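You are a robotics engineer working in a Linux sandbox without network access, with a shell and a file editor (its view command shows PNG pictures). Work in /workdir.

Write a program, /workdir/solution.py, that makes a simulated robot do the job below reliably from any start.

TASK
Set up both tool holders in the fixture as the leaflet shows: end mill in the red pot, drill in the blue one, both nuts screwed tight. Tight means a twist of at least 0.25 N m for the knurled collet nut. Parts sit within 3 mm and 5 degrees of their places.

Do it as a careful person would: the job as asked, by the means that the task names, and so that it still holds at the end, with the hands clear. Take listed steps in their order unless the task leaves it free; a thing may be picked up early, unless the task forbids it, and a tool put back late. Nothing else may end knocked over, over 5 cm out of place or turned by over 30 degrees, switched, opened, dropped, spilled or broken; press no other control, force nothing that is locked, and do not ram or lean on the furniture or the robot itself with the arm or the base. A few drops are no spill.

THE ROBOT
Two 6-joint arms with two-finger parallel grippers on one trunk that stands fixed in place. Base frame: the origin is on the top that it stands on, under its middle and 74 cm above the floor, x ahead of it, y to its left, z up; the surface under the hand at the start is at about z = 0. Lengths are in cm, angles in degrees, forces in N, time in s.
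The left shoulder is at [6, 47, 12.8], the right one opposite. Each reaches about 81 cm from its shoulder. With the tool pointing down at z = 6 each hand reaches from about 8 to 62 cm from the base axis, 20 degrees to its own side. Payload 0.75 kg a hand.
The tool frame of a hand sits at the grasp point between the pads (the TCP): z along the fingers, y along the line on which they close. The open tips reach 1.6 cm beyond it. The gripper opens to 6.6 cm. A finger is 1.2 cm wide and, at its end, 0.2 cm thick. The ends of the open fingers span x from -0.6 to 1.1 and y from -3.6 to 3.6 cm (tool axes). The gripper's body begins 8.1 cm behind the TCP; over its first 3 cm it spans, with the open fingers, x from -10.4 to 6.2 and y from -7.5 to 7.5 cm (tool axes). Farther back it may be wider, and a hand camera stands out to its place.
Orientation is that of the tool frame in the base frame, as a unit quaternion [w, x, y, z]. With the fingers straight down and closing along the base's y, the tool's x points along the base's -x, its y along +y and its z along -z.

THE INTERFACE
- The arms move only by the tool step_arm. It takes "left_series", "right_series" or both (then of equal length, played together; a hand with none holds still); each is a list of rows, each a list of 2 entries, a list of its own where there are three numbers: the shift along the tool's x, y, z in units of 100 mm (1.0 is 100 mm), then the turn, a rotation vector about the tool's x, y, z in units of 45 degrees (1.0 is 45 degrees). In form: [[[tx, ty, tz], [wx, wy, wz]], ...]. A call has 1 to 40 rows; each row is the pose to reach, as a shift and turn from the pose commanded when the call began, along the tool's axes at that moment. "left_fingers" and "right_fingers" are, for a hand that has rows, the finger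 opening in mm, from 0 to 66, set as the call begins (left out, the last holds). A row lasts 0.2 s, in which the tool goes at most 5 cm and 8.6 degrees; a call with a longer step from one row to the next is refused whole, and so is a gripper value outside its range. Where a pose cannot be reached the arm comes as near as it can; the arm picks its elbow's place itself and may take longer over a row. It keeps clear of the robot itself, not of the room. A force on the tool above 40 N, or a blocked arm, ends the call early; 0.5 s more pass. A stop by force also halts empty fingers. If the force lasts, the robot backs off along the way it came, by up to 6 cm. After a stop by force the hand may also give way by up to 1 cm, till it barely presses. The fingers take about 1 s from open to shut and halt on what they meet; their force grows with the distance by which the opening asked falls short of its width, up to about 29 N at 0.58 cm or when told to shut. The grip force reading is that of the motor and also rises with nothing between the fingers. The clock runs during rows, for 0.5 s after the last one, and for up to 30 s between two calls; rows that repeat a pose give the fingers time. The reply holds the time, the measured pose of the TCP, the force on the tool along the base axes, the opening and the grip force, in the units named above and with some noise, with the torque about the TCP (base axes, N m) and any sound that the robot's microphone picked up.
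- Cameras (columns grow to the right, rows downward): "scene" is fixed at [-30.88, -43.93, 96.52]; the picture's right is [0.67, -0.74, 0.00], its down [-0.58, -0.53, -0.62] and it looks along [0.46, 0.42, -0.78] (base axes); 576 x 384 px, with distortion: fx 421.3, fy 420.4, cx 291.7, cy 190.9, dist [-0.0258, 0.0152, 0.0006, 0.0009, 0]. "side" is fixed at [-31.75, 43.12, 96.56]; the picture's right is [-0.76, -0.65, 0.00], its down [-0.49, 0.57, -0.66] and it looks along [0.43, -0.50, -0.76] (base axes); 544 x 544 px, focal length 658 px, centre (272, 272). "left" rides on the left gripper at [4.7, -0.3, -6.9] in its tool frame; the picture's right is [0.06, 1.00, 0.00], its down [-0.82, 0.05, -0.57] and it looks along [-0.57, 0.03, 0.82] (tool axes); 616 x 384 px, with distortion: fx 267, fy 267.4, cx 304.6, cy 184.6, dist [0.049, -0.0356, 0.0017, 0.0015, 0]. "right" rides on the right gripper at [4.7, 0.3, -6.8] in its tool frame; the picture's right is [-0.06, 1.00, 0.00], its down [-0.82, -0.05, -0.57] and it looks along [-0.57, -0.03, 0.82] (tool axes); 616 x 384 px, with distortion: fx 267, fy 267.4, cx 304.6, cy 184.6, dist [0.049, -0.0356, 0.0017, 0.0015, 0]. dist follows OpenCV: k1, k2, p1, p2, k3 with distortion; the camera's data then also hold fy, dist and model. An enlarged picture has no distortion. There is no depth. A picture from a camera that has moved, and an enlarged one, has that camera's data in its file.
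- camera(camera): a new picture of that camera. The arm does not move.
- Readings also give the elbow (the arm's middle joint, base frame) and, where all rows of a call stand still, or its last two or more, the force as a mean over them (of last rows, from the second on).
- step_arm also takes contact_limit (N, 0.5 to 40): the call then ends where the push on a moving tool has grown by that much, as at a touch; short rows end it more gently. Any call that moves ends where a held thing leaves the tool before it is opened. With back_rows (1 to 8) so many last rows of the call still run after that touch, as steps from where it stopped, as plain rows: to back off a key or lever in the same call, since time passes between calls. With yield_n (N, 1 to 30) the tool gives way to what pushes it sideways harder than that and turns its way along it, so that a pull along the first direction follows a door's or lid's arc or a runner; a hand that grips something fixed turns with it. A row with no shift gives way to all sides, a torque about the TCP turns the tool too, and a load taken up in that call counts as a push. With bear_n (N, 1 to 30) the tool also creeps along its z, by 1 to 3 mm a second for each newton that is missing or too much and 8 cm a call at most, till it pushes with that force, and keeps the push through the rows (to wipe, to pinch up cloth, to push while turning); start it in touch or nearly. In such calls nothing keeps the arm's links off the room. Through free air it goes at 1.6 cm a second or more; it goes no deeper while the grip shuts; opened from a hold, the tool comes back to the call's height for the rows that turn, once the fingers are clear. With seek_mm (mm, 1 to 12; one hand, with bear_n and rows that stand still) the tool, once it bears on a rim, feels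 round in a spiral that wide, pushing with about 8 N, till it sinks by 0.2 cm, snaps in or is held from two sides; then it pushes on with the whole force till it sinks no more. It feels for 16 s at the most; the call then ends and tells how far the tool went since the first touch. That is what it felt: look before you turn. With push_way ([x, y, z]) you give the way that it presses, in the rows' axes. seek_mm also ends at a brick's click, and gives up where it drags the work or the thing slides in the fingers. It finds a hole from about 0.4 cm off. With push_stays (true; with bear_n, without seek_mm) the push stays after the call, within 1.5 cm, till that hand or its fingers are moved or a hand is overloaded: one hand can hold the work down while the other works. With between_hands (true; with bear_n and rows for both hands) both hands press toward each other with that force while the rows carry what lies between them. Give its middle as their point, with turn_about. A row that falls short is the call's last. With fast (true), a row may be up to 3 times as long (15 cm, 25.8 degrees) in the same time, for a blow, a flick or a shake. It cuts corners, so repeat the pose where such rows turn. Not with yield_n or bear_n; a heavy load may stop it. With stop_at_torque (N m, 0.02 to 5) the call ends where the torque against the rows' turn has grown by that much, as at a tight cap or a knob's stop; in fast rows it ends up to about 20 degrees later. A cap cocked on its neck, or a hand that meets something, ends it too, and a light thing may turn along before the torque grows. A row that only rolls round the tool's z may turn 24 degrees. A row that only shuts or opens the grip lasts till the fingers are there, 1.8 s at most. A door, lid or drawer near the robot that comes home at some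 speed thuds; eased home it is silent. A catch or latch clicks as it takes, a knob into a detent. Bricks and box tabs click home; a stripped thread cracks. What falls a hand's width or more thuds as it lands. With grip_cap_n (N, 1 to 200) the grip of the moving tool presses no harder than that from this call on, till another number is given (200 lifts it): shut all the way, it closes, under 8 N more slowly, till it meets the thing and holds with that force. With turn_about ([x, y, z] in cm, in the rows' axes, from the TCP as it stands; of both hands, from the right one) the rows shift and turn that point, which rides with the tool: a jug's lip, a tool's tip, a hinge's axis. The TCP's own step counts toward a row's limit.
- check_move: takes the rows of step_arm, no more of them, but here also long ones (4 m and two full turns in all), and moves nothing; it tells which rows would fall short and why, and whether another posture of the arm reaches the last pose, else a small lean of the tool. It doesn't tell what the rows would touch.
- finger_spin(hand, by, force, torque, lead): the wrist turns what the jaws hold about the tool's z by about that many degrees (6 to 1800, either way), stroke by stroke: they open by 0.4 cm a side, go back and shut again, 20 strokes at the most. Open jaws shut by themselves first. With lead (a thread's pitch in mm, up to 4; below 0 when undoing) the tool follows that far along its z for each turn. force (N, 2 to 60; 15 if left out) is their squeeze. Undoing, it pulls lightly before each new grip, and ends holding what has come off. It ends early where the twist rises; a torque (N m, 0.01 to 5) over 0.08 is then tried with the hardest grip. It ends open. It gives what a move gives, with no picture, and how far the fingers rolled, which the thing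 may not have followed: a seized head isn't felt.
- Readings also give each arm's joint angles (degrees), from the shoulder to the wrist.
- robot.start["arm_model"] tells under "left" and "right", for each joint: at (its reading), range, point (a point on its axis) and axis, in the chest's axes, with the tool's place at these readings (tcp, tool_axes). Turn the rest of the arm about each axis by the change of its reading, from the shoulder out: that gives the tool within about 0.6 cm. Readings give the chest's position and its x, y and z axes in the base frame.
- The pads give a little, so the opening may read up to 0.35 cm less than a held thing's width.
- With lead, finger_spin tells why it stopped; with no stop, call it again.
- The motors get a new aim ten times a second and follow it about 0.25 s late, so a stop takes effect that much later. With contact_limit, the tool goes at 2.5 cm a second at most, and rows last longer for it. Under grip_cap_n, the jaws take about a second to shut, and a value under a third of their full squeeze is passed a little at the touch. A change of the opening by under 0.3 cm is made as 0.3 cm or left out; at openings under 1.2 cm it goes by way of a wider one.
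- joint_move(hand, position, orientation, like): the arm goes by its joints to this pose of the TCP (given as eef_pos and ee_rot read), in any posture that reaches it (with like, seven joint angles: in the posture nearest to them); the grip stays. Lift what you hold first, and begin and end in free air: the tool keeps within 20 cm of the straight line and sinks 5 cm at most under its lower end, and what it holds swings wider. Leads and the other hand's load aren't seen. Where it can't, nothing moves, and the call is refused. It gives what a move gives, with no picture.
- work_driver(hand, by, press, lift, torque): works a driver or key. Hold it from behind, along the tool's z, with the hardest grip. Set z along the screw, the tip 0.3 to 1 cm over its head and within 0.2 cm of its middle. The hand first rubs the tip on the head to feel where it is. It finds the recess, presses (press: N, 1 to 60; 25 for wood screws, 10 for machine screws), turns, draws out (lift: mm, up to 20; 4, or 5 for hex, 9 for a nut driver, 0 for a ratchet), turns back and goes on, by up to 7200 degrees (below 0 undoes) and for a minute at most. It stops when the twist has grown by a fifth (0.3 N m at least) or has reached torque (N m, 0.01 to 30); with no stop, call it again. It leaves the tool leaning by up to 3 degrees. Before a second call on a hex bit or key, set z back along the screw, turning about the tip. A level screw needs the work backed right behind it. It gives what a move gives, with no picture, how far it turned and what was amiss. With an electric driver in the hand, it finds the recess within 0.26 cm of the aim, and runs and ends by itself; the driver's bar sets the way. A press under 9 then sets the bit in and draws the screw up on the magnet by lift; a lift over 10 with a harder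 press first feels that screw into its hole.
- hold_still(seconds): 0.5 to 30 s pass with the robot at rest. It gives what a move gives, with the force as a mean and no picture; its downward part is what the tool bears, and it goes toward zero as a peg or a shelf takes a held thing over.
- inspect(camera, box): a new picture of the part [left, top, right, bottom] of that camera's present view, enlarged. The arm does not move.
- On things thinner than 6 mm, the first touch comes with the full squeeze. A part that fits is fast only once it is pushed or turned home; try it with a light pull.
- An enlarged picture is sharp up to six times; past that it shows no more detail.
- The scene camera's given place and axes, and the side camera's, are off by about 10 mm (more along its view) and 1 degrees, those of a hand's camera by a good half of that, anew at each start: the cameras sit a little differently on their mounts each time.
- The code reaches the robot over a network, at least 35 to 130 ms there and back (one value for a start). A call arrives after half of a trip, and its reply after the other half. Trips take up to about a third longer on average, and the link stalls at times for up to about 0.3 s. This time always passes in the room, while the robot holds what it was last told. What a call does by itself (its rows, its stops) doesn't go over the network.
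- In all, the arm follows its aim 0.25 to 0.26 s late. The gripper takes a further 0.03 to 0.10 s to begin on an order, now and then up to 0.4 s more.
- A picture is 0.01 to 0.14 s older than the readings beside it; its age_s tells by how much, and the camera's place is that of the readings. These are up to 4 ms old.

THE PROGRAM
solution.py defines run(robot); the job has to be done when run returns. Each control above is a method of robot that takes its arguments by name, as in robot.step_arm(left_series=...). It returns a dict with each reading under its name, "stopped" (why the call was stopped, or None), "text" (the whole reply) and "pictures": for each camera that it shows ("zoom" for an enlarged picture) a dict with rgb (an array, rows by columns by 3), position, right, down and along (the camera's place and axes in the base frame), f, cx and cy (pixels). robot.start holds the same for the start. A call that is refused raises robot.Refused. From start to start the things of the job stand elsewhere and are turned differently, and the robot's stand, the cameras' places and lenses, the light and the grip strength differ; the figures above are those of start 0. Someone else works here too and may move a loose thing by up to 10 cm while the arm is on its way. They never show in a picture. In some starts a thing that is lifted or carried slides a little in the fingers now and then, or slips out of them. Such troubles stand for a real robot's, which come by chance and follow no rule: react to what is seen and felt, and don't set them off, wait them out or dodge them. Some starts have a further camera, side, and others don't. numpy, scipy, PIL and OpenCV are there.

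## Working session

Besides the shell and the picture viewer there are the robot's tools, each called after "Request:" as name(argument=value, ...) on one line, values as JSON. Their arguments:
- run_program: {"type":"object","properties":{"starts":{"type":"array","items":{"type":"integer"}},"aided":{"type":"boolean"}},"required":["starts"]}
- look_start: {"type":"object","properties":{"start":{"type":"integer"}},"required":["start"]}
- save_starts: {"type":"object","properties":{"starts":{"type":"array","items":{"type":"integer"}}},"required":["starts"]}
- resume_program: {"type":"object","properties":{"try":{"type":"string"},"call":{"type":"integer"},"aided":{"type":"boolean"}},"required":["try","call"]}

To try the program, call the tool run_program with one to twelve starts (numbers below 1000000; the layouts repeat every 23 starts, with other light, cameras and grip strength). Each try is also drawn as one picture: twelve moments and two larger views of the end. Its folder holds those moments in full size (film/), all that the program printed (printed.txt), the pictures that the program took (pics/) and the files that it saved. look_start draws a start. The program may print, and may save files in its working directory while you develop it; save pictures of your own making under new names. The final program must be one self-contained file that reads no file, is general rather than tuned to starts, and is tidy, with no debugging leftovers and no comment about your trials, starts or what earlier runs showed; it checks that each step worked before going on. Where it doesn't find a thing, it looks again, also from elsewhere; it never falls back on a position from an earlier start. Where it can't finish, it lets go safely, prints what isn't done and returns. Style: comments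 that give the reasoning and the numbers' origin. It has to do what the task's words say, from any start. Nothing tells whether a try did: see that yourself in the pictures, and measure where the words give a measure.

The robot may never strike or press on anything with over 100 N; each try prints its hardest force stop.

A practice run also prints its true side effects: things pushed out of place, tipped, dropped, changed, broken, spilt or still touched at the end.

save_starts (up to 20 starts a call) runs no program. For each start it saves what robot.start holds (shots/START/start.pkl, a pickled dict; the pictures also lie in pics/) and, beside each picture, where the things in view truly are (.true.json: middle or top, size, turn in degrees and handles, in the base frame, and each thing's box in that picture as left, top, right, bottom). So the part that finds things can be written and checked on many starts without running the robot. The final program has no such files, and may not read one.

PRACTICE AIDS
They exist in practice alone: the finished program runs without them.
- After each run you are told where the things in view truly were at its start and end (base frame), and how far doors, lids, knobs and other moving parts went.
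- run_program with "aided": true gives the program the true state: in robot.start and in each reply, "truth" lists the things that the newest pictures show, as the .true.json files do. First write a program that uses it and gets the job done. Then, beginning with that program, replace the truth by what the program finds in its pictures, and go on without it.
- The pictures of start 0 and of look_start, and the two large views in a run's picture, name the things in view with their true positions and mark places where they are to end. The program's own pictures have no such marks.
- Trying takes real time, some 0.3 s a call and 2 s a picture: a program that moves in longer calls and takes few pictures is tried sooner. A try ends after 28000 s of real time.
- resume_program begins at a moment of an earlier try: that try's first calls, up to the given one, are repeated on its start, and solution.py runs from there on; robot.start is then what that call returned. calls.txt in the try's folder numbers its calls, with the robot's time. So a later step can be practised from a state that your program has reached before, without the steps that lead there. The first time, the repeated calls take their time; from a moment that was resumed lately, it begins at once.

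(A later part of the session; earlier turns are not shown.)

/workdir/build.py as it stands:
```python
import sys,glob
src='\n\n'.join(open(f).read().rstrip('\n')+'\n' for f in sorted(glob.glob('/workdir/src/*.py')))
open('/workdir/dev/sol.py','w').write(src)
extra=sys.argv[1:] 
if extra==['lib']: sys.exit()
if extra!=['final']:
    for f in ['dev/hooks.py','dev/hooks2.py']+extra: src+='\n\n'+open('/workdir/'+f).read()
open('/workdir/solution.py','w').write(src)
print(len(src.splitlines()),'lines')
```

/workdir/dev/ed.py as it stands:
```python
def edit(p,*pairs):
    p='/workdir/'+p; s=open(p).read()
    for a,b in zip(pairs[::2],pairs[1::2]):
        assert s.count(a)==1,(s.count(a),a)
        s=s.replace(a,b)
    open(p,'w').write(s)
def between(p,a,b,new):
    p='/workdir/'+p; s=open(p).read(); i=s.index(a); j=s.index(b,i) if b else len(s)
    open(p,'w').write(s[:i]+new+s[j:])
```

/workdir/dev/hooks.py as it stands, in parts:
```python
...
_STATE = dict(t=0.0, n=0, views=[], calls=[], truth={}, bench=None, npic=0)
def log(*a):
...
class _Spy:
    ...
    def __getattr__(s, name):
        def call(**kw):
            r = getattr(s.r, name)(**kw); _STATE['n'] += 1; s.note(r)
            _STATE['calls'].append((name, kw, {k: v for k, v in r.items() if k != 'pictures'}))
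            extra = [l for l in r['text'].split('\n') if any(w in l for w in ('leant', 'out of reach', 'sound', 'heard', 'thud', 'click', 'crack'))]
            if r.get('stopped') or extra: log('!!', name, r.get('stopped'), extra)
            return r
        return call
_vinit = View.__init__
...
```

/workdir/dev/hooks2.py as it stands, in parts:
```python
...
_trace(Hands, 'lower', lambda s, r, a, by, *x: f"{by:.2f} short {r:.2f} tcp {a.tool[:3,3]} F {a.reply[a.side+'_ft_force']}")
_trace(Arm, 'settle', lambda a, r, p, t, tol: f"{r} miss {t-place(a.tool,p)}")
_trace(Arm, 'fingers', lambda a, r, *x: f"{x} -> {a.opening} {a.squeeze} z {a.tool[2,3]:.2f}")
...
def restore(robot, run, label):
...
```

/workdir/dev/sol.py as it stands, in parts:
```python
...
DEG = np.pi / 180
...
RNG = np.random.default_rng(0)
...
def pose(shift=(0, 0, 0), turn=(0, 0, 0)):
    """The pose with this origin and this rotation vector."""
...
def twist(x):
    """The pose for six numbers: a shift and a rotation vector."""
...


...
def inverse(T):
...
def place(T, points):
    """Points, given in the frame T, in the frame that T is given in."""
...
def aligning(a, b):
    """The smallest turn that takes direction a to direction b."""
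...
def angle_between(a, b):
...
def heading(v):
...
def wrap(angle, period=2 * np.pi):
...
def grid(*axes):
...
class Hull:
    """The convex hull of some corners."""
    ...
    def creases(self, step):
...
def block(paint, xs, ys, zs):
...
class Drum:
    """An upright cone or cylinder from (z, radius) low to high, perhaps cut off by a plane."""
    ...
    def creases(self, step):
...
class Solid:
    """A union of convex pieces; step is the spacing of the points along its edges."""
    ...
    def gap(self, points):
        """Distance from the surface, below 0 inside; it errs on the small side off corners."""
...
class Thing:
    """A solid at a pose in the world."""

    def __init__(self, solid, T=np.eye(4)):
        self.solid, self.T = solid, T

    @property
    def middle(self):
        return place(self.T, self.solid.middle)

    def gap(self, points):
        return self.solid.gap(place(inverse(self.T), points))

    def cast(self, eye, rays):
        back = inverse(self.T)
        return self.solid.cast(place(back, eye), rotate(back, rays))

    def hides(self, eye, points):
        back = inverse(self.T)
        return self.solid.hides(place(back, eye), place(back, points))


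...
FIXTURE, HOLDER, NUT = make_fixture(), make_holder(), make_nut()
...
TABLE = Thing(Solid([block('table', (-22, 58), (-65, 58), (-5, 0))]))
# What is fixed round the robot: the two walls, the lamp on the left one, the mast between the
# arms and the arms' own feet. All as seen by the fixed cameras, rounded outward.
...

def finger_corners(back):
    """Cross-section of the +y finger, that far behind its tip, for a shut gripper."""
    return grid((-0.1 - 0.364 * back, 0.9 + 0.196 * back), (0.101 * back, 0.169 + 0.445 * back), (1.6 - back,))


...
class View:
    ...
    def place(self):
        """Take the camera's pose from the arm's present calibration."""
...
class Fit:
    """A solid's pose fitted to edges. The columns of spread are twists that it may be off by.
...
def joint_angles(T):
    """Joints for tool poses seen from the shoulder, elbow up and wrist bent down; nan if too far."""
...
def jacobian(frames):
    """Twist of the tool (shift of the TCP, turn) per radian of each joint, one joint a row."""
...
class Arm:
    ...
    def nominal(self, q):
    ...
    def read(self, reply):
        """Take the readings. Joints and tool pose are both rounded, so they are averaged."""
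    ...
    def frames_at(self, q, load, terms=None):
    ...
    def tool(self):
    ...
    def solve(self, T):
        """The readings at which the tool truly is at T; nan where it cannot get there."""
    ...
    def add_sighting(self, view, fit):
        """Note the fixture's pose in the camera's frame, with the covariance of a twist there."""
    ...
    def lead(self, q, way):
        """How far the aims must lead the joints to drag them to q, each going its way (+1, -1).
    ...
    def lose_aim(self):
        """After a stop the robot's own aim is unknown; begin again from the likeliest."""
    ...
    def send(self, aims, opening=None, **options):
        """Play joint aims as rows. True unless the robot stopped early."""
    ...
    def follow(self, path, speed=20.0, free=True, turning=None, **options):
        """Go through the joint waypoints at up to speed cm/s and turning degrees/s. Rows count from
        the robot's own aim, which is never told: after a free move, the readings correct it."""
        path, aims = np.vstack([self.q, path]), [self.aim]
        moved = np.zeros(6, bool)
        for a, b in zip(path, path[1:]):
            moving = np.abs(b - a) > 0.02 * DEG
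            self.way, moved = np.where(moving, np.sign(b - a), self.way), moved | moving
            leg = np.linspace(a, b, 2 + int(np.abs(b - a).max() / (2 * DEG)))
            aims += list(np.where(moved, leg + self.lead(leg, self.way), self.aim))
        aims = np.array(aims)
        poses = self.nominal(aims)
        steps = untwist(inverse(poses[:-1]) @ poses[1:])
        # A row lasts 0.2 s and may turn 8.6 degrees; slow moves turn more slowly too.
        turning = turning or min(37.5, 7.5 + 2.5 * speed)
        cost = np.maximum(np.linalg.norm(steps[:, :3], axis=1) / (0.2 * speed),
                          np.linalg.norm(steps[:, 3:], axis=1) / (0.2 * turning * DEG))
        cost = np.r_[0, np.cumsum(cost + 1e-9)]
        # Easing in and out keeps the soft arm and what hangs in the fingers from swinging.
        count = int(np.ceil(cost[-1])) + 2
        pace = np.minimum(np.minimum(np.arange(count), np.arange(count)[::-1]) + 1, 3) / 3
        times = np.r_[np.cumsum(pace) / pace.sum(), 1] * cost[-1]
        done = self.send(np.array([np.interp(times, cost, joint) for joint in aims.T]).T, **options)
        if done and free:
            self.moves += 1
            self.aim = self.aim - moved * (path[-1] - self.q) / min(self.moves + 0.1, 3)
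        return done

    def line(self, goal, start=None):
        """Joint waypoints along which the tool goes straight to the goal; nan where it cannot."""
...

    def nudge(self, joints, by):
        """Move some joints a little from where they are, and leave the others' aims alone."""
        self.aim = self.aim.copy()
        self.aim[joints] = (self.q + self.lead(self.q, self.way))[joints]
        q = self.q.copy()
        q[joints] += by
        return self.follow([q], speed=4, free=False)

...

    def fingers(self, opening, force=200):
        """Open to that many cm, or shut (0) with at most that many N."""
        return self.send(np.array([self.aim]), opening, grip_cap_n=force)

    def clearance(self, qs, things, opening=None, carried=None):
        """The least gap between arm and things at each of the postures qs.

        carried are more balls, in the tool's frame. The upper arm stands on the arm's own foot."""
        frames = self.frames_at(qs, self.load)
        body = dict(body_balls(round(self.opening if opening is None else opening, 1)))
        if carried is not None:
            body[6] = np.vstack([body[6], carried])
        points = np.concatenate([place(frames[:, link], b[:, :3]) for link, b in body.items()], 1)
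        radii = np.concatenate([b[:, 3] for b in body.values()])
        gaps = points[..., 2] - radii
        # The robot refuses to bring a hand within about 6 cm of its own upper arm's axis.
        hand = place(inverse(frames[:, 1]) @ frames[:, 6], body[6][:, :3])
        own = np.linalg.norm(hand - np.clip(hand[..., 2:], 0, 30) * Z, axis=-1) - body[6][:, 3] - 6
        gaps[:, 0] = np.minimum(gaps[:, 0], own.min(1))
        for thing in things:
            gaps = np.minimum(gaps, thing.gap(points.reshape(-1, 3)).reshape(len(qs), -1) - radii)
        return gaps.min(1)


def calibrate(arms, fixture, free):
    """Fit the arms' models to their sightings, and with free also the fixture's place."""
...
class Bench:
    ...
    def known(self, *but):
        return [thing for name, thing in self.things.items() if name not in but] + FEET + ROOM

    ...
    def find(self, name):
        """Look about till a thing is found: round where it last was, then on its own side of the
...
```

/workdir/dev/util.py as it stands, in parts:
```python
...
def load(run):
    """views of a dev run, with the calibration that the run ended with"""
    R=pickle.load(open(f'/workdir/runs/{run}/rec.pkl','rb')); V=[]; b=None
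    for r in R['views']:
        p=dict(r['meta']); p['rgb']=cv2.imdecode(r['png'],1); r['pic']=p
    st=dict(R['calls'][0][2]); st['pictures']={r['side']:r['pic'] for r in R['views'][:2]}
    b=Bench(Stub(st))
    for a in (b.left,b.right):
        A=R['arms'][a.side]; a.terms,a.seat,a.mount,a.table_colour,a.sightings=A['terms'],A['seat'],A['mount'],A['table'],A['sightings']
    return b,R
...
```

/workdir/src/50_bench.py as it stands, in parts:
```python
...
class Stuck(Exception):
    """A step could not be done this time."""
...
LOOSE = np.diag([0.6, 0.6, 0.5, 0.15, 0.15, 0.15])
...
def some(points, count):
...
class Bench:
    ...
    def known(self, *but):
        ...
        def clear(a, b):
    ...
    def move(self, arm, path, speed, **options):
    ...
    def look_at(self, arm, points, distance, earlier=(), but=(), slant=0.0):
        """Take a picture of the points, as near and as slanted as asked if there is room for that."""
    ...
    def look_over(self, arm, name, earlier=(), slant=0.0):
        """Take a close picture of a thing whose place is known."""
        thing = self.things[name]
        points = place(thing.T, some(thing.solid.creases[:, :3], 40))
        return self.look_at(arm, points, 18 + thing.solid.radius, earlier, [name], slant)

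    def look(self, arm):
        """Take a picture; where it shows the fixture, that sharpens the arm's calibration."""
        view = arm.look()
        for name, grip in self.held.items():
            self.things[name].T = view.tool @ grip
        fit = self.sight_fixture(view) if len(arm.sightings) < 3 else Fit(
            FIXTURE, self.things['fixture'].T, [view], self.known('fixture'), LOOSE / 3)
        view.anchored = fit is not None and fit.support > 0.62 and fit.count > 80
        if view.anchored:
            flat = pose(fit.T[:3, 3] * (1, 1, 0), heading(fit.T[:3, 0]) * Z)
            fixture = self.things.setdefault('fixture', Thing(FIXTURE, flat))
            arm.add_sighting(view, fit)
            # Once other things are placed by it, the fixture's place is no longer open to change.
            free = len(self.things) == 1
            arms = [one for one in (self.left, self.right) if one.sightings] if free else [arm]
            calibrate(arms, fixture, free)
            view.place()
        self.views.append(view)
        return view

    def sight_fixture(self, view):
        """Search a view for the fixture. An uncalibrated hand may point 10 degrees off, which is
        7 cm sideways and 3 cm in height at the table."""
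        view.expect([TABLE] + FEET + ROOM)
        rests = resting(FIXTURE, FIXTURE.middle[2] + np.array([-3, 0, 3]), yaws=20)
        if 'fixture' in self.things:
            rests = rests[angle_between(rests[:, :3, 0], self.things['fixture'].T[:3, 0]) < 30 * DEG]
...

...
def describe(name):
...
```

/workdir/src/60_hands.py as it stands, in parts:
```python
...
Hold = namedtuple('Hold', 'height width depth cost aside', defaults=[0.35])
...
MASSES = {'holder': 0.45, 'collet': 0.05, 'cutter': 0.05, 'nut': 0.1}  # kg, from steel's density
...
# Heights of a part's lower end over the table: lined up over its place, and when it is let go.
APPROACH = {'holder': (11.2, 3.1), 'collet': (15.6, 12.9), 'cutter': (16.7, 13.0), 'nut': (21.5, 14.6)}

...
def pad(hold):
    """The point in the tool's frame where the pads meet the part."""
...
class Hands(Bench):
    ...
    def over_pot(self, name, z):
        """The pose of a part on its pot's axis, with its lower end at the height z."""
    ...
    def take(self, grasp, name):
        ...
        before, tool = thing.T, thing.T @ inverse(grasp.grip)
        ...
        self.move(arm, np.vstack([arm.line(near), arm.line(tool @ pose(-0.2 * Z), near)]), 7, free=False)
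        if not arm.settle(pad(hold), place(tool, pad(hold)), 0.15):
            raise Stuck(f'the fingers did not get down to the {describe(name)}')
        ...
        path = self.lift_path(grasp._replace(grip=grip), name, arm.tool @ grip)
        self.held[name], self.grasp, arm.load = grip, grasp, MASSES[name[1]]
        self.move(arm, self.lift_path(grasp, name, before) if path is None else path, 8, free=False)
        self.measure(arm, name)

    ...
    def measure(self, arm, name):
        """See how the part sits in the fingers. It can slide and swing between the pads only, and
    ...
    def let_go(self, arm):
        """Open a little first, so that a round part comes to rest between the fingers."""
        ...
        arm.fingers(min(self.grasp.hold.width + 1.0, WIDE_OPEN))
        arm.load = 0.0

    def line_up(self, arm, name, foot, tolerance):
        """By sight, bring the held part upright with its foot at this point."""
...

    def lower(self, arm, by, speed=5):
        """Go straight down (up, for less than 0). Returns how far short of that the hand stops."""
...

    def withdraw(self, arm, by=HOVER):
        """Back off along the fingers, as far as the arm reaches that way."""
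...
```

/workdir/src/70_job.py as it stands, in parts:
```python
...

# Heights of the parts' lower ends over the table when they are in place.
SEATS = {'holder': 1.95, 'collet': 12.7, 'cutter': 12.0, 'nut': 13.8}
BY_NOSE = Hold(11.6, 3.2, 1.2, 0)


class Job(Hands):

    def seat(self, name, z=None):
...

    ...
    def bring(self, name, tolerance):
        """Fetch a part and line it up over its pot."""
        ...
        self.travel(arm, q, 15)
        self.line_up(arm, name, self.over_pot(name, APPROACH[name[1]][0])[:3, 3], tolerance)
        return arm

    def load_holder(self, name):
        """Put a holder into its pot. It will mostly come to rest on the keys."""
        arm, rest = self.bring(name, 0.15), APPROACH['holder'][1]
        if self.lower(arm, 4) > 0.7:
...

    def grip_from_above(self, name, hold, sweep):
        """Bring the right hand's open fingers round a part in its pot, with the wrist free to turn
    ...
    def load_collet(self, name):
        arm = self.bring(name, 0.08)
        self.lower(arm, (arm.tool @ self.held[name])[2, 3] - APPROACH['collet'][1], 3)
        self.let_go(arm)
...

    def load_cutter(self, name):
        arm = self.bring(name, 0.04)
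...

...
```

```bash
cd /workdir/dev && cat > /tmp/e1.py <<'E'
from ed import *
edit('src/20_solids.py',
'''    """A solid at a pose in the world."""

    def __init__(self, solid, T=np.eye(4)):
        self.solid, self.T = solid, T
''','''    """A solid at a pose in the world. berth is the extra room that the arms must leave it."""

    def __init__(self, solid, T=np.eye(4), berth=0.0):
        self.solid, self.T, self.berth = solid, T, berth
''')
between('src/25_shapes.py','# What is fixed round the robot','def finger_corners','''# What is fixed round the robot, as seen by the fixed cameras and rounded outward: the two walls
# and the lamp on the left one, the mast between the arms, and the arms' own feet. The robot
# refuses to come within about a centimetre of its own parts.
ROOM = [Thing(Solid([block('other', (-60, 70), (56.5, 70), (0, 100))])),
        Thing(Solid([block('other', (56.5, 70), (-100, 70), (0, 100))])),
        Thing(Solid([block('other', (-14, 0), (50, 58), (40, 100))])),
        Thing(Solid([block('other', (-20, -1), (-9, 9), (58, 78))])),
        Thing(Solid([Drum('other', (0, 4.7), (5, 4.7)), Drum('other', (5, 4.2), (11, 3.2))]), berth=0.4),
        Thing(Solid([Hull('other', np.vstack([grid((-3.2, 1.8), (-2.3, 2.3), (9,)),
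                                              grid((-19, -13), (-3, 3), (57,))]))]), berth=0.9)]
ROOM += [Thing(solid, pose((6, y, 0)), berth) for y in (47, -47) for solid, berth in (
    (Solid([Drum('other', (0, 10.3), (1, 10.3)), block('other', (-21, -6), (-5.5, 5.5), (0, 5.5))]), 0.0),
    (Solid([Drum('other', (1, 6.5), (10, 6.5))]), 1.0))]


''')
import re
for f in ('50_bench','70_job'):
    p=f'/workdir/src/{f}.py'; s=open(p).read().replace('FEET + ROOM','ROOM'); open(p,'w').write(s)
edit('src/40_arm.py',
"thing.gap(points.reshape(-1, 3)).reshape(len(qs), -1) - radii)","thing.gap(points.reshape(-1, 3)).reshape(len(qs), -1) - radii - thing.berth)",
'''        path, aims = np.vstack([self.q, path]), [self.aim]
        moved = np.zeros(6, bool)
''','''        path, aims, moved = np.vstack([self.q, path]), [self.aim], np.zeros(6, bool)
        # In fine work, a joint that goes on as it last went keeps the lead that it has now.
        onward = self.way * (not free)
        extra = self.aim - self.q - self.lead(self.q, self.way)
''',
"aims += list(np.where(moved, leg + self.lead(leg, self.way), self.aim))",
"aims += list(np.where(moved, leg + self.lead(leg, self.way) + extra * (self.way == onward), self.aim))")
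between('src/40_arm.py','    def nudge(self','    def fingers(','''    def slack(self, way):
        """How far the aims have to go, each its way, before the joints begin to follow."""
        return np.maximum(way * (self.q + self.lead(self.q, way) - self.aim), 0.1 * DEG) * (way * self.way < way ** 2)

    def nudge(self, by):
        """Move the joints a little. The slack is only roughly known, so each nudge takes up half."""
        before, way = self.q, np.sign(by)
        done = self.send(np.tile(self.aim + by + way * self.slack(way) / 2, (2, 1)))
        self.way = np.where(way == 0, self.way, way * (way * (self.q - before) > 0.04 * DEG))
        return done

    def settle(self, point, target, tolerance, upward=0.4):
        """Bring a point that rides with the tool to the target. Returns the miss that is left.

        A joint that is moved lands about 0.06 degrees off, and farther if it has slack to take up;
        so the set of joints is chosen that leaves the least miss with that counted in. A miss in
        height counts by the factor upward, and a degree of tilt counts as 0.7 mm."""
        weights = np.array([1, 1, upward, 4, 4, 4])
        for _ in range(10):
            frames = self.frames_at(self.q, self.load)
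            miss = np.r_[target - place(frames[6], point), 0, 0, 0] * weights
            if not tolerance < np.linalg.norm(miss) < 1.0:
                break
            frames[6] = frames[6] @ pose(point)
            options = []
            for chosen in list(product((0, 1), repeat=6))[1:]:
                J = jacobian(frames) * np.outer(chosen, weights)
                by = np.linalg.solve(J @ J.T + np.eye(6), J @ miss)
                scatter = 0.06 * DEG + 0.2 * self.slack(np.sign(by))
                options.append((((by @ J - miss) ** 2).sum() + ((J * scatter[:, None]) ** 2).sum(), by))
            if not self.nudge(min(options, key=lambda option: option[0])[1]):
                break
        return np.linalg.norm((target - place(self.tool, point)) * weights[:3])

    def carry(self, mass):
        """With another load, the joints no longer stand at the edge of their slack."""
        self.load, self.way = mass, np.zeros(6)

''')
E
python3 /tmp/e1.py && grep -n "FEET" ../src/*.py *.py | grep -v sol.py | cut -c1-80
```

```text
Traceback (most recent call last):
  File "/tmp/e1.py", line 1, in <module>
    from ed import *
ModuleNotFoundError: No module named 'ed'
```

```bash
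cd /workdir/dev && export PYTHONPATH=/workdir/dev && python3 /tmp/e1.py && cat > /tmp/e2.py <<'E'
from ed import *
edit('src/60_hands.py',
"if not arm.settle(pad(hold), place(tool, pad(hold)), 0.15):","if arm.settle(pad(hold), place(tool, pad(hold)), 0.15) > 0.3:",
"        self.held[name], self.grasp, arm.load = grip, grasp, MASSES[name[1]]\n","        self.held[name], self.grasp = grip, grasp\n        arm.carry(MASSES[name[1]])\n",
"        arm.load = 0.0\n","        arm.carry(0.0)\n")
between('src/60_hands.py','    def line_up(self','    def lower(','''    def line_up(self, arm, name, z, tolerance):
        """By sight, bring the held part upright over its pot, with its foot at about this height."""
        for _ in range(4):
            anchored = self.measure(arm, name).anchored
            T, foot = self.things[name].T, self.over_pot(name, z)[:3, 3]
            if np.linalg.norm((T[:3, 3] - foot) * (1, 1, 0.7)) < 0.5 and angle_between(T[:3, 2], Z) < 1.5 * DEG:
                break
            path = arm.line(pose(foot) @ aligning(T[:3, 2], Z) @ pose(-T[:3, 3]) @ arm.tool)
            if np.isfinite(path).all():
                self.move(arm, path, 5, free=False)
        if not anchored:
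            raise Stuck('the fixture is not to be seen where it was')
        if arm.settle(self.held[name][:3, 3], foot, tolerance, 0.05) > 2 * tolerance:
            raise Stuck(f'the {describe(name)} cannot be lined up')

''')
edit('src/50_bench.py',
'''        thing = self.things[name]
        points = place(thing.T, some(thing.solid.creases[:, :3], 40))
        return self.look_at(arm, points, 18 + thing.solid.radius, earlier, [name], slant)
''','''        thing = self.things[name]
        axis = np.outer(np.linspace(0, thing.solid.high[2], 30), Z)
        points = place(thing.T, np.vstack([some(thing.solid.creases[:, :3], 100), axis]))
        points = points[np.min([other.gap(points) for other in self.known(name)], 0) > 0.1]
        return self.look_at(arm, some(points, 40), 18 + thing.solid.radius, earlier, [name], slant)
''')
between('src/50_bench.py','    def look(self, arm)','    def sight_fixture','''    def look(self, arm, shifted=False):
        """Take a picture; where it shows the fixture, that sharpens the arm's calibration.

        The fixture stands loose. With shifted, it is taken to have moved instead of the arm to be off."""
        view = arm.look()
        for name, grip in self.held.items():
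            self.things[name].T = view.tool @ grip
        fit = None
        if len(arm.sightings) >= 3:
            fit = Fit(FIXTURE, self.things['fixture'].T, [view], self.known('fixture'), LOOSE / 3)
        if fit is None or shifted and fit.support < 0.7:
            fit = self.sight_fixture(view) or fit
        view.anchored = fit is not None and fit.support > 0.62 and fit.count > 80
        if view.anchored:
            middle = place(fit.T, 6 * Z)
            flat = pose(middle * (1, 1, 0), heading(fit.T[:3, 0]) * Z)
            fixture = self.things.setdefault('fixture', Thing(FIXTURE, flat))
            if shifted:
                self.shift_fixture(flat)
            arm.add_sighting(view, fit)
            # Once other things are placed by it, the fixture's place is no longer open to change.
            free = len(self.things) == 1
            arms = [one for one in (self.left, self.right) if one.sightings] if free else [arm]
            calibrate(arms, fixture, free)
            view.place()
        self.views.append(view)
        return view

    def shift_fixture(self, T):
        """Move the fixture and what is in it to T, and rewrite the sightings as if it had always been there."""
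        before = self.things['fixture'].T
        for arm in (self.left, self.right):
            arm.sightings = [(q, load, seen @ inverse(before) @ T, spread) for q, load, seen, spread in arm.sightings]
        for name, thing in self.things.items():
            if (np.abs(place(inverse(before), thing.middle)[:2]) < FIXTURE.high[:2]).all() and name not in self.held:
                thing.T = T @ inverse(before) @ thing.T
        self.views.clear()

''')
between('src/70_job.py','# Heights of the parts','class Job','''# Heights of the parts' lower ends over the table when they are in place.
SEATS = {'holder': 1.9, 'collet': 12.6, 'cutter': 11.4, 'nut': 13.8}
BY_NOSE = Hold(11.9, 3.2, 1.2, 0, aside=0.0)


''')
edit('src/70_job.py',"self.line_up(arm, name, self.over_pot(name, APPROACH[name[1]][0])[:3, 3], tolerance)","self.line_up(arm, name, APPROACH[name[1]][0], tolerance)",
"arm, rest = self.bring(name, 0.15)","arm, rest = self.bring(name, 0.25)",
"self.bring(name, 0.08)\n        self.lower(arm, (arm.tool @ self.held[name])[2, 3] - APPROACH['collet']","self.bring(name, 0.1)\n        self.lower(arm, (arm.tool @ self.held[name])[2, 3] - APPROACH['collet']")
between('src/70_job.py','    def load_cutter',None,'''    def lower_to(self, arm, name, z, speed):
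        return self.lower(arm, (arm.tool @ self.held[name])[2, 3] - z, speed)

    def load_cutter(self, name):
        arm = self.bring(name, 0.15)
        self.lower_to(arm, name, 16.5, 2)
        self.line_up(arm, name, 16.5, 0.04)
        self.lower_to(arm, name, 15.2, 2)
        self.measure(arm, name)
        self.lower_to(arm, name, APPROACH['cutter'][1], 3)
        self.let_go(arm)
        self.withdraw(arm, 5)

    def load_nut(self, name):
        arm = self.bring(name, 0.15)
        self.lower_to(arm, name, 16.6, 4)
        self.line_up(arm, name, 16.6, 0.05)
        self.lower_to(arm, name, APPROACH['nut'][1], 2)
        self.let_go(arm)
        self.withdraw(arm, 8)
''')
edit('src/60_hands.py',"'cutter': (16.7, 13.0), 'nut': (21.5, 14.6)","'cutter': (17.8, 12.6), 'nut': (21.0, 14.6)")
edit('dev/hooks2.py',"lambda a, r, p, t, tol: f\"{r} miss {t-place(a.tool,p)}\")","lambda a, r, p, t, *x: f\"{r:.2f} miss {t-place(a.tool,p)} n {_STATE.pop('nudges',0)}\")\n_trace(Arm, 'nudge', lambda a, r, by: (_STATE.update(nudges=_STATE.get('nudges',0)+1), f'  go by {by/DEG} way {a.way} tcp {a.tool[:3,3]}')[1])\n_trace(Bench, 'shift_fixture', lambda s, r, T: f'{T[:2,3]} {heading(T[:3,0])/DEG:.1f}')")
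edit('dev/hooks.py',"            return r\n        return call","            if _STATE['t'] > _STATE.get('limit', 1500): raise TimeoutError('dev limit')\n            return r\n        return call")
E
python3 /tmp/e2.py && cat > x_turn.py <<'E'
def TH(b,n):
    b.look(b.right); p=b.seat(n)[:2,3]
    tr=[t for t in _STATE['views'][-1]['truth'] if 'holder' in t['name']]; fx=[t for t in _STATE['views'][-1]['truth'] if 'fixture' in t['name']][0]
    t=min(tr,key=lambda t:np.linalg.norm(np.array(t['centre'][:2])-p))
    return t['centre'][2]<8.8, f"{t['centre']} yaw {wrap(t['yaw']-fx['yaw'],180):.0f} tilt {t['tilt']} fix {fx['centre'][:2]} {fx['yaw']}"
def roll(a,deg,speed,**k):
    return a.follow([a.q+np.eye(6)[5]*deg*DEG],20,free=False,turning=speed,**k)
def perch(b,n):
    a=b.right; b.things[n].T=b.seat(n); b.grip_from_above(n,BY_NOSE,160*DEG); a.fingers(0); a.carry(.45); b.lower(a,-1.5)
    roll(a,RNG.uniform(25,155),37); a.follow(a.line(pose(np.r_[RNG.uniform(-.15,.15,2),-.55])@a.tool),3,free=False); b.let_go(a); b.withdraw(a,6)
@wrap_run
def run(robot):
    b=restore(robot,'015_start13','turn'); a=b.right; n=('blue','holder')
    for v in ['spin2','light','spin3','spin2','light','spin3','spin2','light','spin5']:
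        ok,s=TH(b,n)
        if ok: perch(b,n); ok,s=TH(b,n)
        log('TRIAL',v,'before',s); t0=_STATE['t']
        b.things[n].T=b.seat(n,2.78); b.grip_from_above(n,BY_NOSE,200*DEG)
        if v=='light':
            a.fingers(0,2.5); roll(a,200,30); b.let_go(a)
        else:
            a.read(robot.finger_spin(hand='right',by=270,force=int(v[-1]))); a.lose_aim(); log(a.reply['text'][:200].replace('\n',' '),a.q/DEG,a.opening); a.fingers(4.6)
        b.withdraw(a,6); log('TRIAL',v,'after',TH(b,n),round(_STATE['t']-t0))
E
cd .. && python3 build.py dev/x_turn.py
```

```text
2036 lines
```

Request:
resume_program(try="015_start13", call=78, aided=true)

```text
start 13: the program ran to its end; ended at 723 s after 184 calls; force stops 0; side effects: none; picture: runs/016_start13/film.png
truly, at the start (base frame, cm): tightening fixture middle [13.0, -4.1, 5.0], turned -90.0 degrees; tool holder middle [-5.0, 19.6, 2.3], turned -5.0 degrees; red collet middle [13.1, -20.1, 2.5], turned -95.0 degrees; end mill middle [26.1, -21.2, 4.9], turned -95.0 degrees; tool holder middle [19.2, 12.4, 2.1], turned 2.0 degrees; blue collet middle [10.1, -33.0, 1.7], turned -173.0 degrees; twist drill middle [25.5, -28.1, 4.9], turned -95.0 degrees; knurled collet nut middle [19.7, -20.6, 3.3], turned -95.0 degrees; knurled collet nut middle [19.1, -27.6, 3.3], turned -95.0 degrees; collet board middle [19.0, -24.1, 1.2], turned -95.0 degrees; tool set leaflet middle [43.0, -7.8, 13.3], turned -93.0 degrees; taper stand middle [17.6, 20.6, 4.3], turned -79.0 degrees
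truly, at the end (base frame, cm): tightening fixture middle [13.0, -4.2, 5.0], turned -90.0 degrees; tool holder middle [13.0, -8.7, 8.4], turned 91.0 degrees; red collet middle [13.1, -20.1, 2.5], turned -95.0 degrees; end mill middle [26.1, -21.2, 4.9], turned -95.0 degrees; tool holder middle [12.9, 0.3, 9.3], turned 39.0 degrees; blue collet middle [10.1, -33.0, 1.7], turned -173.0 degrees; twist drill middle [25.5, -28.1, 4.9], turned -95.0 degrees; knurled collet nut middle [19.7, -20.6, 3.3], turned -95.0 degrees; knurled collet nut middle [19.1, -27.6, 3.3], turned -95.0 degrees; collet board middle [19.0, -24.1, 1.2], turned -95.0 degrees; tool set leaflet middle [43.0, -7.8, 13.3], turned -93.0 degrees; taper stand middle [17.6, 20.6, 4.3], turned -79.0 degrees
```

```bash
cd /workdir; grep -E "TRIAL|!!|settle|time|Trace|Error" runs/016_start13/log.txt | cut -c1-200; cd dev; python3 -c "
import pickle
R=pickle.load(open('/workdir/runs/016_start13/rec.pkl','rb'))
c=[c for c in R['calls'] if c[0]=='finger_spin']
for x in c[:2]: print(x[2]['text'][:700]); print([k for k in x[2]])
"
```

```text
[ 79  190.8 c    1] TRIAL spin2 before [13.1, -8.7, 9.3] yaw -25 tilt 0 fix [13.0, -4.1] -90.0
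[ 84  199.8 c    1] settle 0.06 miss [0.02 0.   0.15] n 2
[ 85  248.0 c    1] time: 248.0 left_eef_pos: [40.68, 44.32, 31.2] left_ee_rot: [0.011, 0.043, 0.999, -0.004] left_ft_force: [2.0, -0.1, 0.9] left_mean force: [1.33, 0.0, 0.39] left_moment: [-0.04, 0.
[ 88  251.2 c    1] TRIAL spin2 after (True, '[13.0, -8.6, 8.4] yaw -1 tilt 0 fix [13.0, -4.1] -90.0') 60
[ 95  264.3 c    2] settle 0.03 miss [ 0.01  0.02 -0.06] n 3
[103  277.7 c    2] TRIAL light before [13.0, -8.7, 9.3] yaw 71 tilt 0 fix [13.0, -4.1] -90.0
[111  291.1 c    2] settle 0.04 miss [ 0.04 -0.02  0.  ] n 5
[113  296.0 c    2] !! step_arm stopped in row 8 (right hand): the held thing left the tool; the commanded pose is now the measured one []
[117  300.3 c    3] TRIAL light after (False, '[12.9, -8.4, 9.3] yaw 54 tilt 0 fix [13.0, -4.1] -90.0') 23
[118  300.3 c    3] TRIAL spin3 before [12.9, -8.4, 9.3] yaw 54 tilt 0 fix [13.0, -4.1] -90.0
[122  307.3 c    3] settle 0.04 miss [-0.04 -0.   -0.02] n 1
[123  339.8 c    3] time: 339.8 left_eef_pos: [40.63, 44.32, 31.37] left_ee_rot: [0.013, 0.043, 0.999, -0.004] left_ft_force: [0.2, -0.2, -0.3] left_mean force: [0.0, -0.21, -0.11] left_moment: [0.0, 
[126  342.8 c    3] TRIAL spin3 after (False, '[12.9, -8.7, 9.3] yaw -61 tilt 0 fix [13.0, -4.1] -90.0') 42
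[127  342.8 c    3] TRIAL spin2 before [12.9, -8.7, 9.3] yaw -61 tilt 0 fix [13.0, -4.1] -90.0
[136  356.1 c    3] settle 0.05 miss [0.01 0.04 0.06] n 6
[137  375.9 c    4] time: 375.9 left_eef_pos: [40.62, 44.32, 31.38] left_ee_rot: [0.013, 0.043, 0.999, -0.004] left_ft_force: [-0.5, 0.2, 0.5] left_mean force: [-0.13, -0.16, 0.05] left_moment: [-0.01
[140  378.7 c    4] TRIAL spin2 after (True, '[13.0, -8.6, 8.4] yaw -1 tilt 0 fix [13.0, -4.1] -90.0') 36
[145  386.3 c    4] settle 0.04 miss [-0.01 -0.03  0.05] n 1
[153  399.2 c    4] TRIAL light before [13.1, -8.5, 9.3] yaw -28 tilt 0 fix [13.0, -4.1] -90.0
[156  405.1 c    4] settle 0.03 miss [-0.    0.02 -0.05] n 0
[162  420.2 c    5] TRIAL light after (False, '[12.8, -8.7, 9.3] yaw 55 tilt 0 fix [13.0, -4.1] -90.0') 21
[163  420.2 c    5] TRIAL spin3 before [12.8, -8.7, 9.3] yaw 55 tilt 0 fix [13.0, -4.1] -90.0
[170  434.4 c    5] settle 0.06 miss [0.04 0.03 0.03] n 4
[171  479.0 c    5] time: 479.0 left_eef_pos: [40.62, 44.32, 31.38] left_ee_rot: [0.013, 0.044, 0.999, -0.004] left_ft_force: [-0.2, 0.2, -1.2] left_mean force: [0.08, 0.15, 0.16] left_moment: [0.03, 
[174  482.0 c    5] TRIAL spin3 after (True, '[13.0, -8.5, 8.4] yaw -1 tilt 0 fix [13.0, -4.1] -90.0') 62
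[187  498.4 c    6] settle 0.04 miss [-0.01  0.03  0.07] n 9
[195  513.1 c    6] TRIAL spin2 before [13.1, -8.6, 9.3] yaw 75 tilt 0 fix [13.0, -4.1] -90.0
[205  528.1 c    6] settle 0.07 miss [ 0.02  0.05 -0.12] n 7
[206  559.7 c    6] time: 559.7 left_eef_pos: [40.62, 44.32, 31.38] left_ee_rot: [0.013, 0.044, 0.999, -0.004] left_ft_force: [0.0, 0.5, 0.1] left_mean force: [-0.18, 0.1, -0.36] left_moment: [-0.01, 
[209  562.8 c    7] TRIAL spin2 after (True, '[12.9, -8.6, 8.4] yaw -1 tilt 0 fix [13.0, -4.1] -90.0') 50
[215  571.5 c    7] settle 0.05 miss [-0.    0.04  0.07] n 2
[223  586.1 c    7] TRIAL light before [12.9, -8.8, 9.3] yaw 32 tilt 0 fix [13.0, -4.1] -90.0
[227  596.1 c    7] settle 0.03 miss [-0.01 -0.03 -0.02] n 1
[229  602.0 c    7] !! step_arm stopped in row 14 (right hand): the held thing left the tool; the commanded pose is now the measured one []
[233  606.4 c    8] TRIAL light after (True, '[13.0, -8.6, 8.4] yaw -1 tilt 0 fix [13.0, -4.1] -90.0') 20
[238  613.9 c    8] settle 0.05 miss [-0.05 -0.01  0.  ] n 1
[246  629.3 c    8] TRIAL spin5 before [12.9, -8.6, 9.3] yaw 42 tilt 0 fix [13.0, -4.1] -90.0
[258  647.4 c    9] settle 0.05 miss [0.05 0.01 0.05] n 9
[259  719.7 c    9] !! finger_spin it turns too hard, or the strokes slip, at about 0.32 N m []
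[259  719.7 c    9] time: 719.7 left_eef_pos: [40.62, 44.32, 31.38] left_ee_rot: [0.013, 0.044, 0.999, -0.004] left_ft_force: [0.4, -0.2, 0.0] left_mean force: [-0.05, -0.08, 0.04] left_moment: [0.0, 
[262  722.9 c    9] TRIAL spin5 after (True, '[13.0, -8.7, 8.4] yaw 1 tilt 0 fix [13.0, -4.2] -90.0') 94
time: 248.0
left_eef_pos: [40.68, 44.32, 31.2]
left_ee_rot: [0.011, 0.043, 0.999, -0.004]
left_ft_force: [2.0, -0.1, 0.9]
left_mean force: [1.33, 0.0, 0.39]
left_moment: [-0.04, 0.01, 0.05]
left_grip_width: 5.62
left_grasp_force: 0.0
left_joint angles: [4.2, -0.8, 0.0, 74.7, 0.4, 104.9, -0.6]
left_elbow: [11.5, 46.58, 42.91]
right_eef_pos: [12.94, -8.45, 13.77]
right_ee_rot: [-0.005, 0.289, 0.957, -0.008]
right_ft_force: [0.6, 3.4, 3.5]
right_mean force: [0.2, 3.24, 3.61]
right_moment: [-0.23, -0.01, 0.01]
right_grip_width: 6.56
right_grasp_force: 0.0
right_joint angles: [79.4, 8.8, 0.0, 96.2, 0.7, 75.8, 112.8]
right_elbow: [7.9, -36.7, 41.51]
chest position: [-0.0, 0.01, 12.79]
chest axes: 
['stopped', 'text', 'time', 'left_eef_pos', 'left_ee_rot', 'left_ft_force', 'left_mean force', 'left_moment', 'left_grip_width', 'left_grasp_force', 'left_joint angles', 'left_elbow', 'right_eef_pos', 'right_ee_rot', 'right_ft_force', 'right_mean force', 'right_moment', 'right_grip_width', 'right_grasp_force', 'right_joint angles', 'right_elbow', 'chest position', 'chest axes', 'fingers rolled', 'strokes', 'truth']
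time: 339.8
left_eef_pos: [40.63, 44.32, 31.37]
left_ee_rot: [0.013, 0.043, 0.999, -0.004]
left_ft_force: [0.2, -0.2, -0.3]
left_mean force: [0.0, -0.21, -0.11]
left_moment: [0.0, 0.0, 0.06]
left_grip_width: 5.62
left_grasp_force: 0.0
left_joint angles: [4.2, -1.0, 0.0, 74.7, 0.4, 104.9, -0.7]
left_elbow: [11.4, 46.6, 42.9]
right_eef_pos: [12.79, -8.51, 14.74]
right_ee_rot: [-0.01, -0.702, 0.713, -0.003]
right_ft_force: [0.7, 3.1, -0.8]
right_mean force: [0.94, 2.83, 0.3]
right_moment: [0.11, -0.02, 0.04]
right_grip_width: 6.6
right_grasp_force: 0.1
right_joint angles: [79.8, 8.5, 0.0, 94.8, 0.4, 78.0, -9.4]
right_elbow: [7.78, -36.89, 41.59]
chest position: [-0.0, 0.01, 12.79]
chest axes: [
['stopped', 'text', 'time', 'left_eef_pos', 'left_ee_rot', 'left_ft_force', 'left_mean force', 'left_moment', 'left_grip_width', 'left_grasp_force', 'left_joint angles', 'left_elbow', 'right_eef_pos', 'right_ee_rot', 'right_ft_force', 'right_mean force', 'right_moment', 'right_grip_width', 'right_grasp_force', 'right_joint angles', 'right_elbow', 'chest position', 'chest axes', 'fingers rolled', 'strokes', 'truth']
```

```bash
cd /workdir/dev; python3 -c "
import pickle
R=pickle.load(open('/workdir/runs/016_start13/rec.pkl','rb')); C=R['calls']
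for i,x in enumerate(C):
    if x[0]=='finger_spin':
        r=x[2]; p=C[i-1][2]; print(x[1]['force'],r['fingers rolled'],r['strokes'],round(r['time']-p['time']),p['right_eef_pos'],r['right_eef_pos'],p['right_joint angles'][-1],r['right_joint angles'][-1],r['right_grip_width'],repr(r['text'][r['text'].find('strokes'):][:200]))
"; grep -B12 "498.4" ../runs/016_start13/log.txt | grep -E "nudge|settle|  go" | cut -c1-150
```

```text
2 270.0 3 48 [12.92, -8.55, 14.78] [12.94, -8.45, 13.77] -99.2 112.8 6.56 'strokes: 3'
3 270.0 3 32 [12.96, -8.55, 14.91] [12.79, -8.51, 14.74] -98.7 -9.4 6.6 'strokes: 3'
2 270.0 3 20 [12.9, -8.59, 14.83] [12.91, -8.53, 14.73] -98.5 -9.9 4.92 'strokes: 3'
3 270.0 5 45 [12.86, -8.58, 14.86] [12.77, -8.61, 15.04] -98.7 12.1 6.6 'strokes: 5'
2 270.0 3 32 [12.88, -8.61, 15.01] [12.76, -8.45, 15.06] -98.8 -8.8 6.6 'strokes: 3'
5 249.0 5 72 [12.86, -8.58, 14.85] [12.96, -8.68, 13.78] -98.8 100.8 6.58 'strokes: 5\nstopped: it turns too hard, or the strokes slip, at about 0.32 N m'
[176  486.4 c    5]   go r v 20.0 tcp [13.18 -8.52 20.93] err [-0.01  0.09 -0.27] dq [ 0.14  0.35  0.07 -0.19 -0.17  0.26] F [ 1. 11.  4.] M -0.01
[178  489.2 c    6]   go r v 6 tcp [13.26 -8.47 14.44] err [0.07 0.15 0.04] dq [ 0.14  0.28 -0.45 -0.4   0.19  0.26] F [0. 2. 5.] M -0.02
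[179  490.2 c    6] nudge   go by [ 0.    0.    0.47  0.12 -0.22  0.  ] way [ 1.  1.  1.  1. -1. -1.] tcp [13.13 -8.61 14.1 ]
[180  491.2 c    6] nudge   go by [ 0.    0.    0.   -0.16  0.    0.  ] way [ 1.  1.  1. -1. -1. -1.] tcp [13.14 -8.69 13.98]
[181  492.3 c    6] nudge   go by [ 0.    0.    0.   -0.12 -0.23  0.  ] way [ 1.  1.  1. -1. -0. -1.] tcp [13.17 -8.71 13.96]
[182  493.3 c    6] nudge   go by [ 0.    0.    0.    0.   -0.28  0.  ] way [ 1.  1.  1. -1. -1. -1.] tcp [13.18 -8.55 13.89]
[183  494.3 c    6] nudge   go by [ 0.    0.   -0.58  0.    0.96  0.  ] way [ 1.  1. -1. -1.  1. -1.] tcp [13.19 -8.76 13.94]
[184  495.4 c    6] nudge   go by [ 0.    0.   -0.53  0.    0.31  0.  ] way [ 1.  1. -1. -1.  1. -1.] tcp [13.18 -8.72 14.19]
[185  496.4 c    6] nudge   go by [ 0.    0.16 -0.23  0.    0.    0.  ] way [ 1.  0. -1. -1.  1. -1.] tcp [13.22 -8.54 14.41]
[186  497.4 c    6] nudge   go by [0.   0.28 0.   0.   0.2  0.  ] way [ 1.  1. -1. -1.  0. -1.] tcp [13.23 -8.5  14.28]
[187  498.4 c    6] nudge   go by [0.   0.09 0.   0.   0.3  0.  ] way [ 1.  1. -1. -1.  1. -1.] tcp [13.2  -8.64 14.13]
[187  498.4 c    6] settle 0.04 miss [-0.01  0.03  0.07] n 9
```

```bash
cd /workdir/dev; cat > nud.py <<'E'
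from util import *
run,lo,hi=sys.argv[1],int(sys.argv[2]),int(sys.argv[3]); off=int(sys.argv[4]) if len(sys.argv)>4 else 0
b,R=load(run); a=b.right; prev=None
for i,(n,kw,r) in enumerate(R['calls']):
    a.read(r)
    if lo<=i+1+off<=hi and n=='step_arm' and 'right_series' in kw:
        row=np.array(kw['right_series'][-1]).ravel()*np.repeat([10,45*DEG],3)
        d=joint_angles(inverse(a.shoulder)@a.nominal(prev)@twist(row))-prev
        print(i+1+off,len(kw['right_series']),'aim',d/DEG,'got',(a.q-prev)/DEG)
    prev=a.q
E
python3 nud.py 016_start13 178 187 78; echo;  python3 nud.py 016_start13 249 258 78; echo; python3 nud.py 016_start13 198 205 78
```

```text
Traceback (most recent call last):
  File "/workdir/dev/nud.py", line 3, in <module>
    b,R=load(run); a=b.right; prev=None
        ~~~~^^^^^
  File "/workdir/dev/util.py", line 27, in load
    b=Bench(Stub(st))
  File "/workdir/dev/sol.py", line 1200, in __init__
    self.left, self.right = Arm(robot, 'left'), Arm(robot, 'right')
                            ~~~^^^^^^^^^^^^^^^
  File "/workdir/dev/sol.py", line 826, in __init__
    self.read(robot.start)
    ~~~~~~~~~^^^^^^^^^^^^^
  File "/workdir/dev/sol.py", line 840, in read
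    q = np.delete(reply[self.side + '_joint angles'], 2) * DEG
                  ~~~~~^^^^^^^^^^^^^^^^^^^^^^^^^^^^^
KeyError: 'left_joint angles'
Traceback (most recent call last):
  File "/workdir/dev/nud.py", line 3, in <module>
    b,R=load(run); a=b.right; prev=None
        ~~~~^^^^^
  File "/workdir/dev/util.py", line 27, in load
    b=Bench(Stub(st))
  File "/workdir/dev/sol.py", line 1200, in __init__
    self.left, self.right = Arm(robot, 'left'), Arm(robot, 'right')
                            ~~~^^^^^^^^^^^^^^^
  File "/workdir/dev/sol.py", line 826, in __init__
    self.read(robot.start)
    ~~~~~~~~~^^^^^^^^^^^^^
  File "/workdir/dev/sol.py", line 840, in read
    q = np.delete(reply[self.side + '_joint angles'], 2) * DEG
                  ~~~~~^^^^^^^^^^^^^^^^^^^^^^^^^^^^^
KeyError: 'left_joint angles'
Traceback (most recent call last):
  File "/workdir/dev/nud.py", line 3, in <module>
    b,R=load(run); a=b.right; prev=None
        ~~~~^^^^^
  File "/workdir/dev/util.py", line 27, in load
    b=Bench(Stub(st))
  File "/workdir/dev/sol.py", line 1200, in __init__
    self.left, self.right = Arm(robot, 'left'), Arm(robot, 'right')
                            ~~~^^^^^^^^^^^^^^^
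  File "/workdir/dev/sol.py", line 826, in __init__
    self.read(robot.start)
    ~~~~~~~~~^^^^^^^^^^^^^
  File "/workdir/dev/sol.py", line 840, in read
    q = np.delete(reply[self.side + '_joint angles'], 2) * DEG
                  ~~~~~^^^^^^^^^^^^^^^^^^^^^^^^^^^^^
KeyError: 'left_joint angles'
```

```bash
cd /workdir/dev; sed -i "s/st=dict(R\['calls'\]\[0\]\[2\])/st=dict([c[2] for c in R['calls'] if 'left_joint angles' in c[2]][0])/" util.py; sed -i "s/^    a.read(r)/    if 'right_joint angles' not in r: continue\n    a.read(r)/" nud.py
python3 nud.py 016_start13 178 187 78; echo;  python3 nud.py 016_start13 249 258 78; echo; python3 nud.py 016_start13 198 205 78
```

```text
178 10 aim [  0.01   3.47  10.61   0.01 -12.3   -0.18] got [ -0.01   1.77  10.24  -0.22 -12.26  -0.  ]
179 2 aim [-0.   -0.    0.47  0.18 -0.22  0.  ] got [ 0.01  0.    0.66  0.28 -0.43 -0.36]
180 2 aim [ 0.   -0.    0.   -0.23  0.   -0.  ] got [ 0.    0.03  0.19 -0.06 -0.05  0.07]
181 2 aim [ 0.   -0.    0.   -0.12 -0.23  0.  ] got [ 0.    0.01  0.03 -0.12 -0.   -0.04]
182 2 aim [ 0.    0.    0.   -0.   -0.33  0.  ] got [ 0.01  0.    0.13  0.04 -0.65 -0.  ]
183 2 aim [-0.   -0.   -0.9  -0.    1.01  0.  ] got [ 0.02  0.01 -0.1  -0.19  0.75  0.03]
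184 2 aim [-0.   -0.   -0.52 -0.    0.31 -0.  ] got [ 0.02  0.01 -0.52  0.01  0.6  -0.  ]
185 2 aim [-0.    0.16 -0.22 -0.   -0.   -0.  ] got [-0.01  0.   -0.44 -0.    0.08 -0.  ]
186 2 aim [-0.    0.37  0.    0.    0.2  -0.  ] got [-0.04  0.23 -0.04  0.07 -0.04  0.03]
187 2 aim [-0.    0.09  0.    0.    0.35 -0.  ] got [ 0.05  0.25 -0.03 -0.08  0.46 -0.06]

249 11 aim [ -0.05   3.49  12.18  -0.   -13.15   0.52] got [ -0.01   1.89  11.26   0.02 -12.81   0.28]
250 2 aim [-0.   -0.    0.1   0.14  0.    0.  ] got [ 0.    0.01  0.14 -0.01 -0.06  0.  ]
251 2 aim [ 0.    0.   -0.    0.19  0.    0.  ] got [-0.    0.05  0.   -0.01  0.04  0.  ]
252 2 aim [ 0.   0.  -0.   0.2  0.   0. ] got [-0.01 -0.01  0.03  0.27 -0.06  0.08]
253 2 aim [ 0.  0.  0. -0.  0.  0.] got [-0.    0.01  0.02 -0.   -0.   -0.  ]
254 2 aim [ 0.    0.   -0.    0.    0.   -0.11] got [ 0.    0.01  0.   -0.   -0.   -0.  ]
255 2 aim [0.   0.   0.   0.   0.   0.16] got [ 0.01  0.05  0.11  0.11 -0.19 -0.01]
256 2 aim [-0.11 -1.13  0.01  0.   -0.   -0.24] got [-0.09 -0.02  0.02  0.1   0.19 -0.21]
257 2 aim [-0.07 -0.55 -0.   -0.   -0.16 -0.07] got [-0.05 -0.04  0.07  0.06 -0.11 -0.09]
258 2 aim [ 0.   -0.38 -0.    0.   -0.15 -0.  ] got [-0.   -0.37  0.03  0.03 -0.17 -0.  ]

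198 10 aim [  0.38   3.54  10.88  -0.3  -12.29  -0.01] got [  0.     2.07  10.22  -0.03 -11.86  -0.52]
199 2 aim [ 0.15 -0.01  0.59 -0.   -0.29  0.19] got [ 0.09 -0.02  1.08  0.02 -0.8  -0.01]
200 2 aim [ 0.    0.   -0.    0.   -0.14 -0.  ] got [ 0.19  0.03 -0.02 -0.13 -0.    0.25]
201 2 aim [ 0.    0.   -0.   -0.11 -0.15 -0.  ] got [ 0.01  0.02  0.02  0.   -0.01  0.  ]
202 2 aim [ 0.    0.    0.   -0.18 -0.17 -0.  ] got [-0.01 -0.01  0.08 -0.34 -0.31  0.09]
203 2 aim [-0.   -1.21 -0.    0.32 -0.   -0.  ] got [ 0.01  0.02  0.19  0.1  -0.21 -0.01]
204 2 aim [ 0.   -0.74  0.    0.11 -0.   -0.  ] got [ 0.   -0.06  0.01  0.01  0.01  0.  ]
205 2 aim [ 0.   -0.51  0.    0.14 -0.   -0.  ] got [ 0.03 -0.76  0.05  0.08  0.02  0.  ]
```

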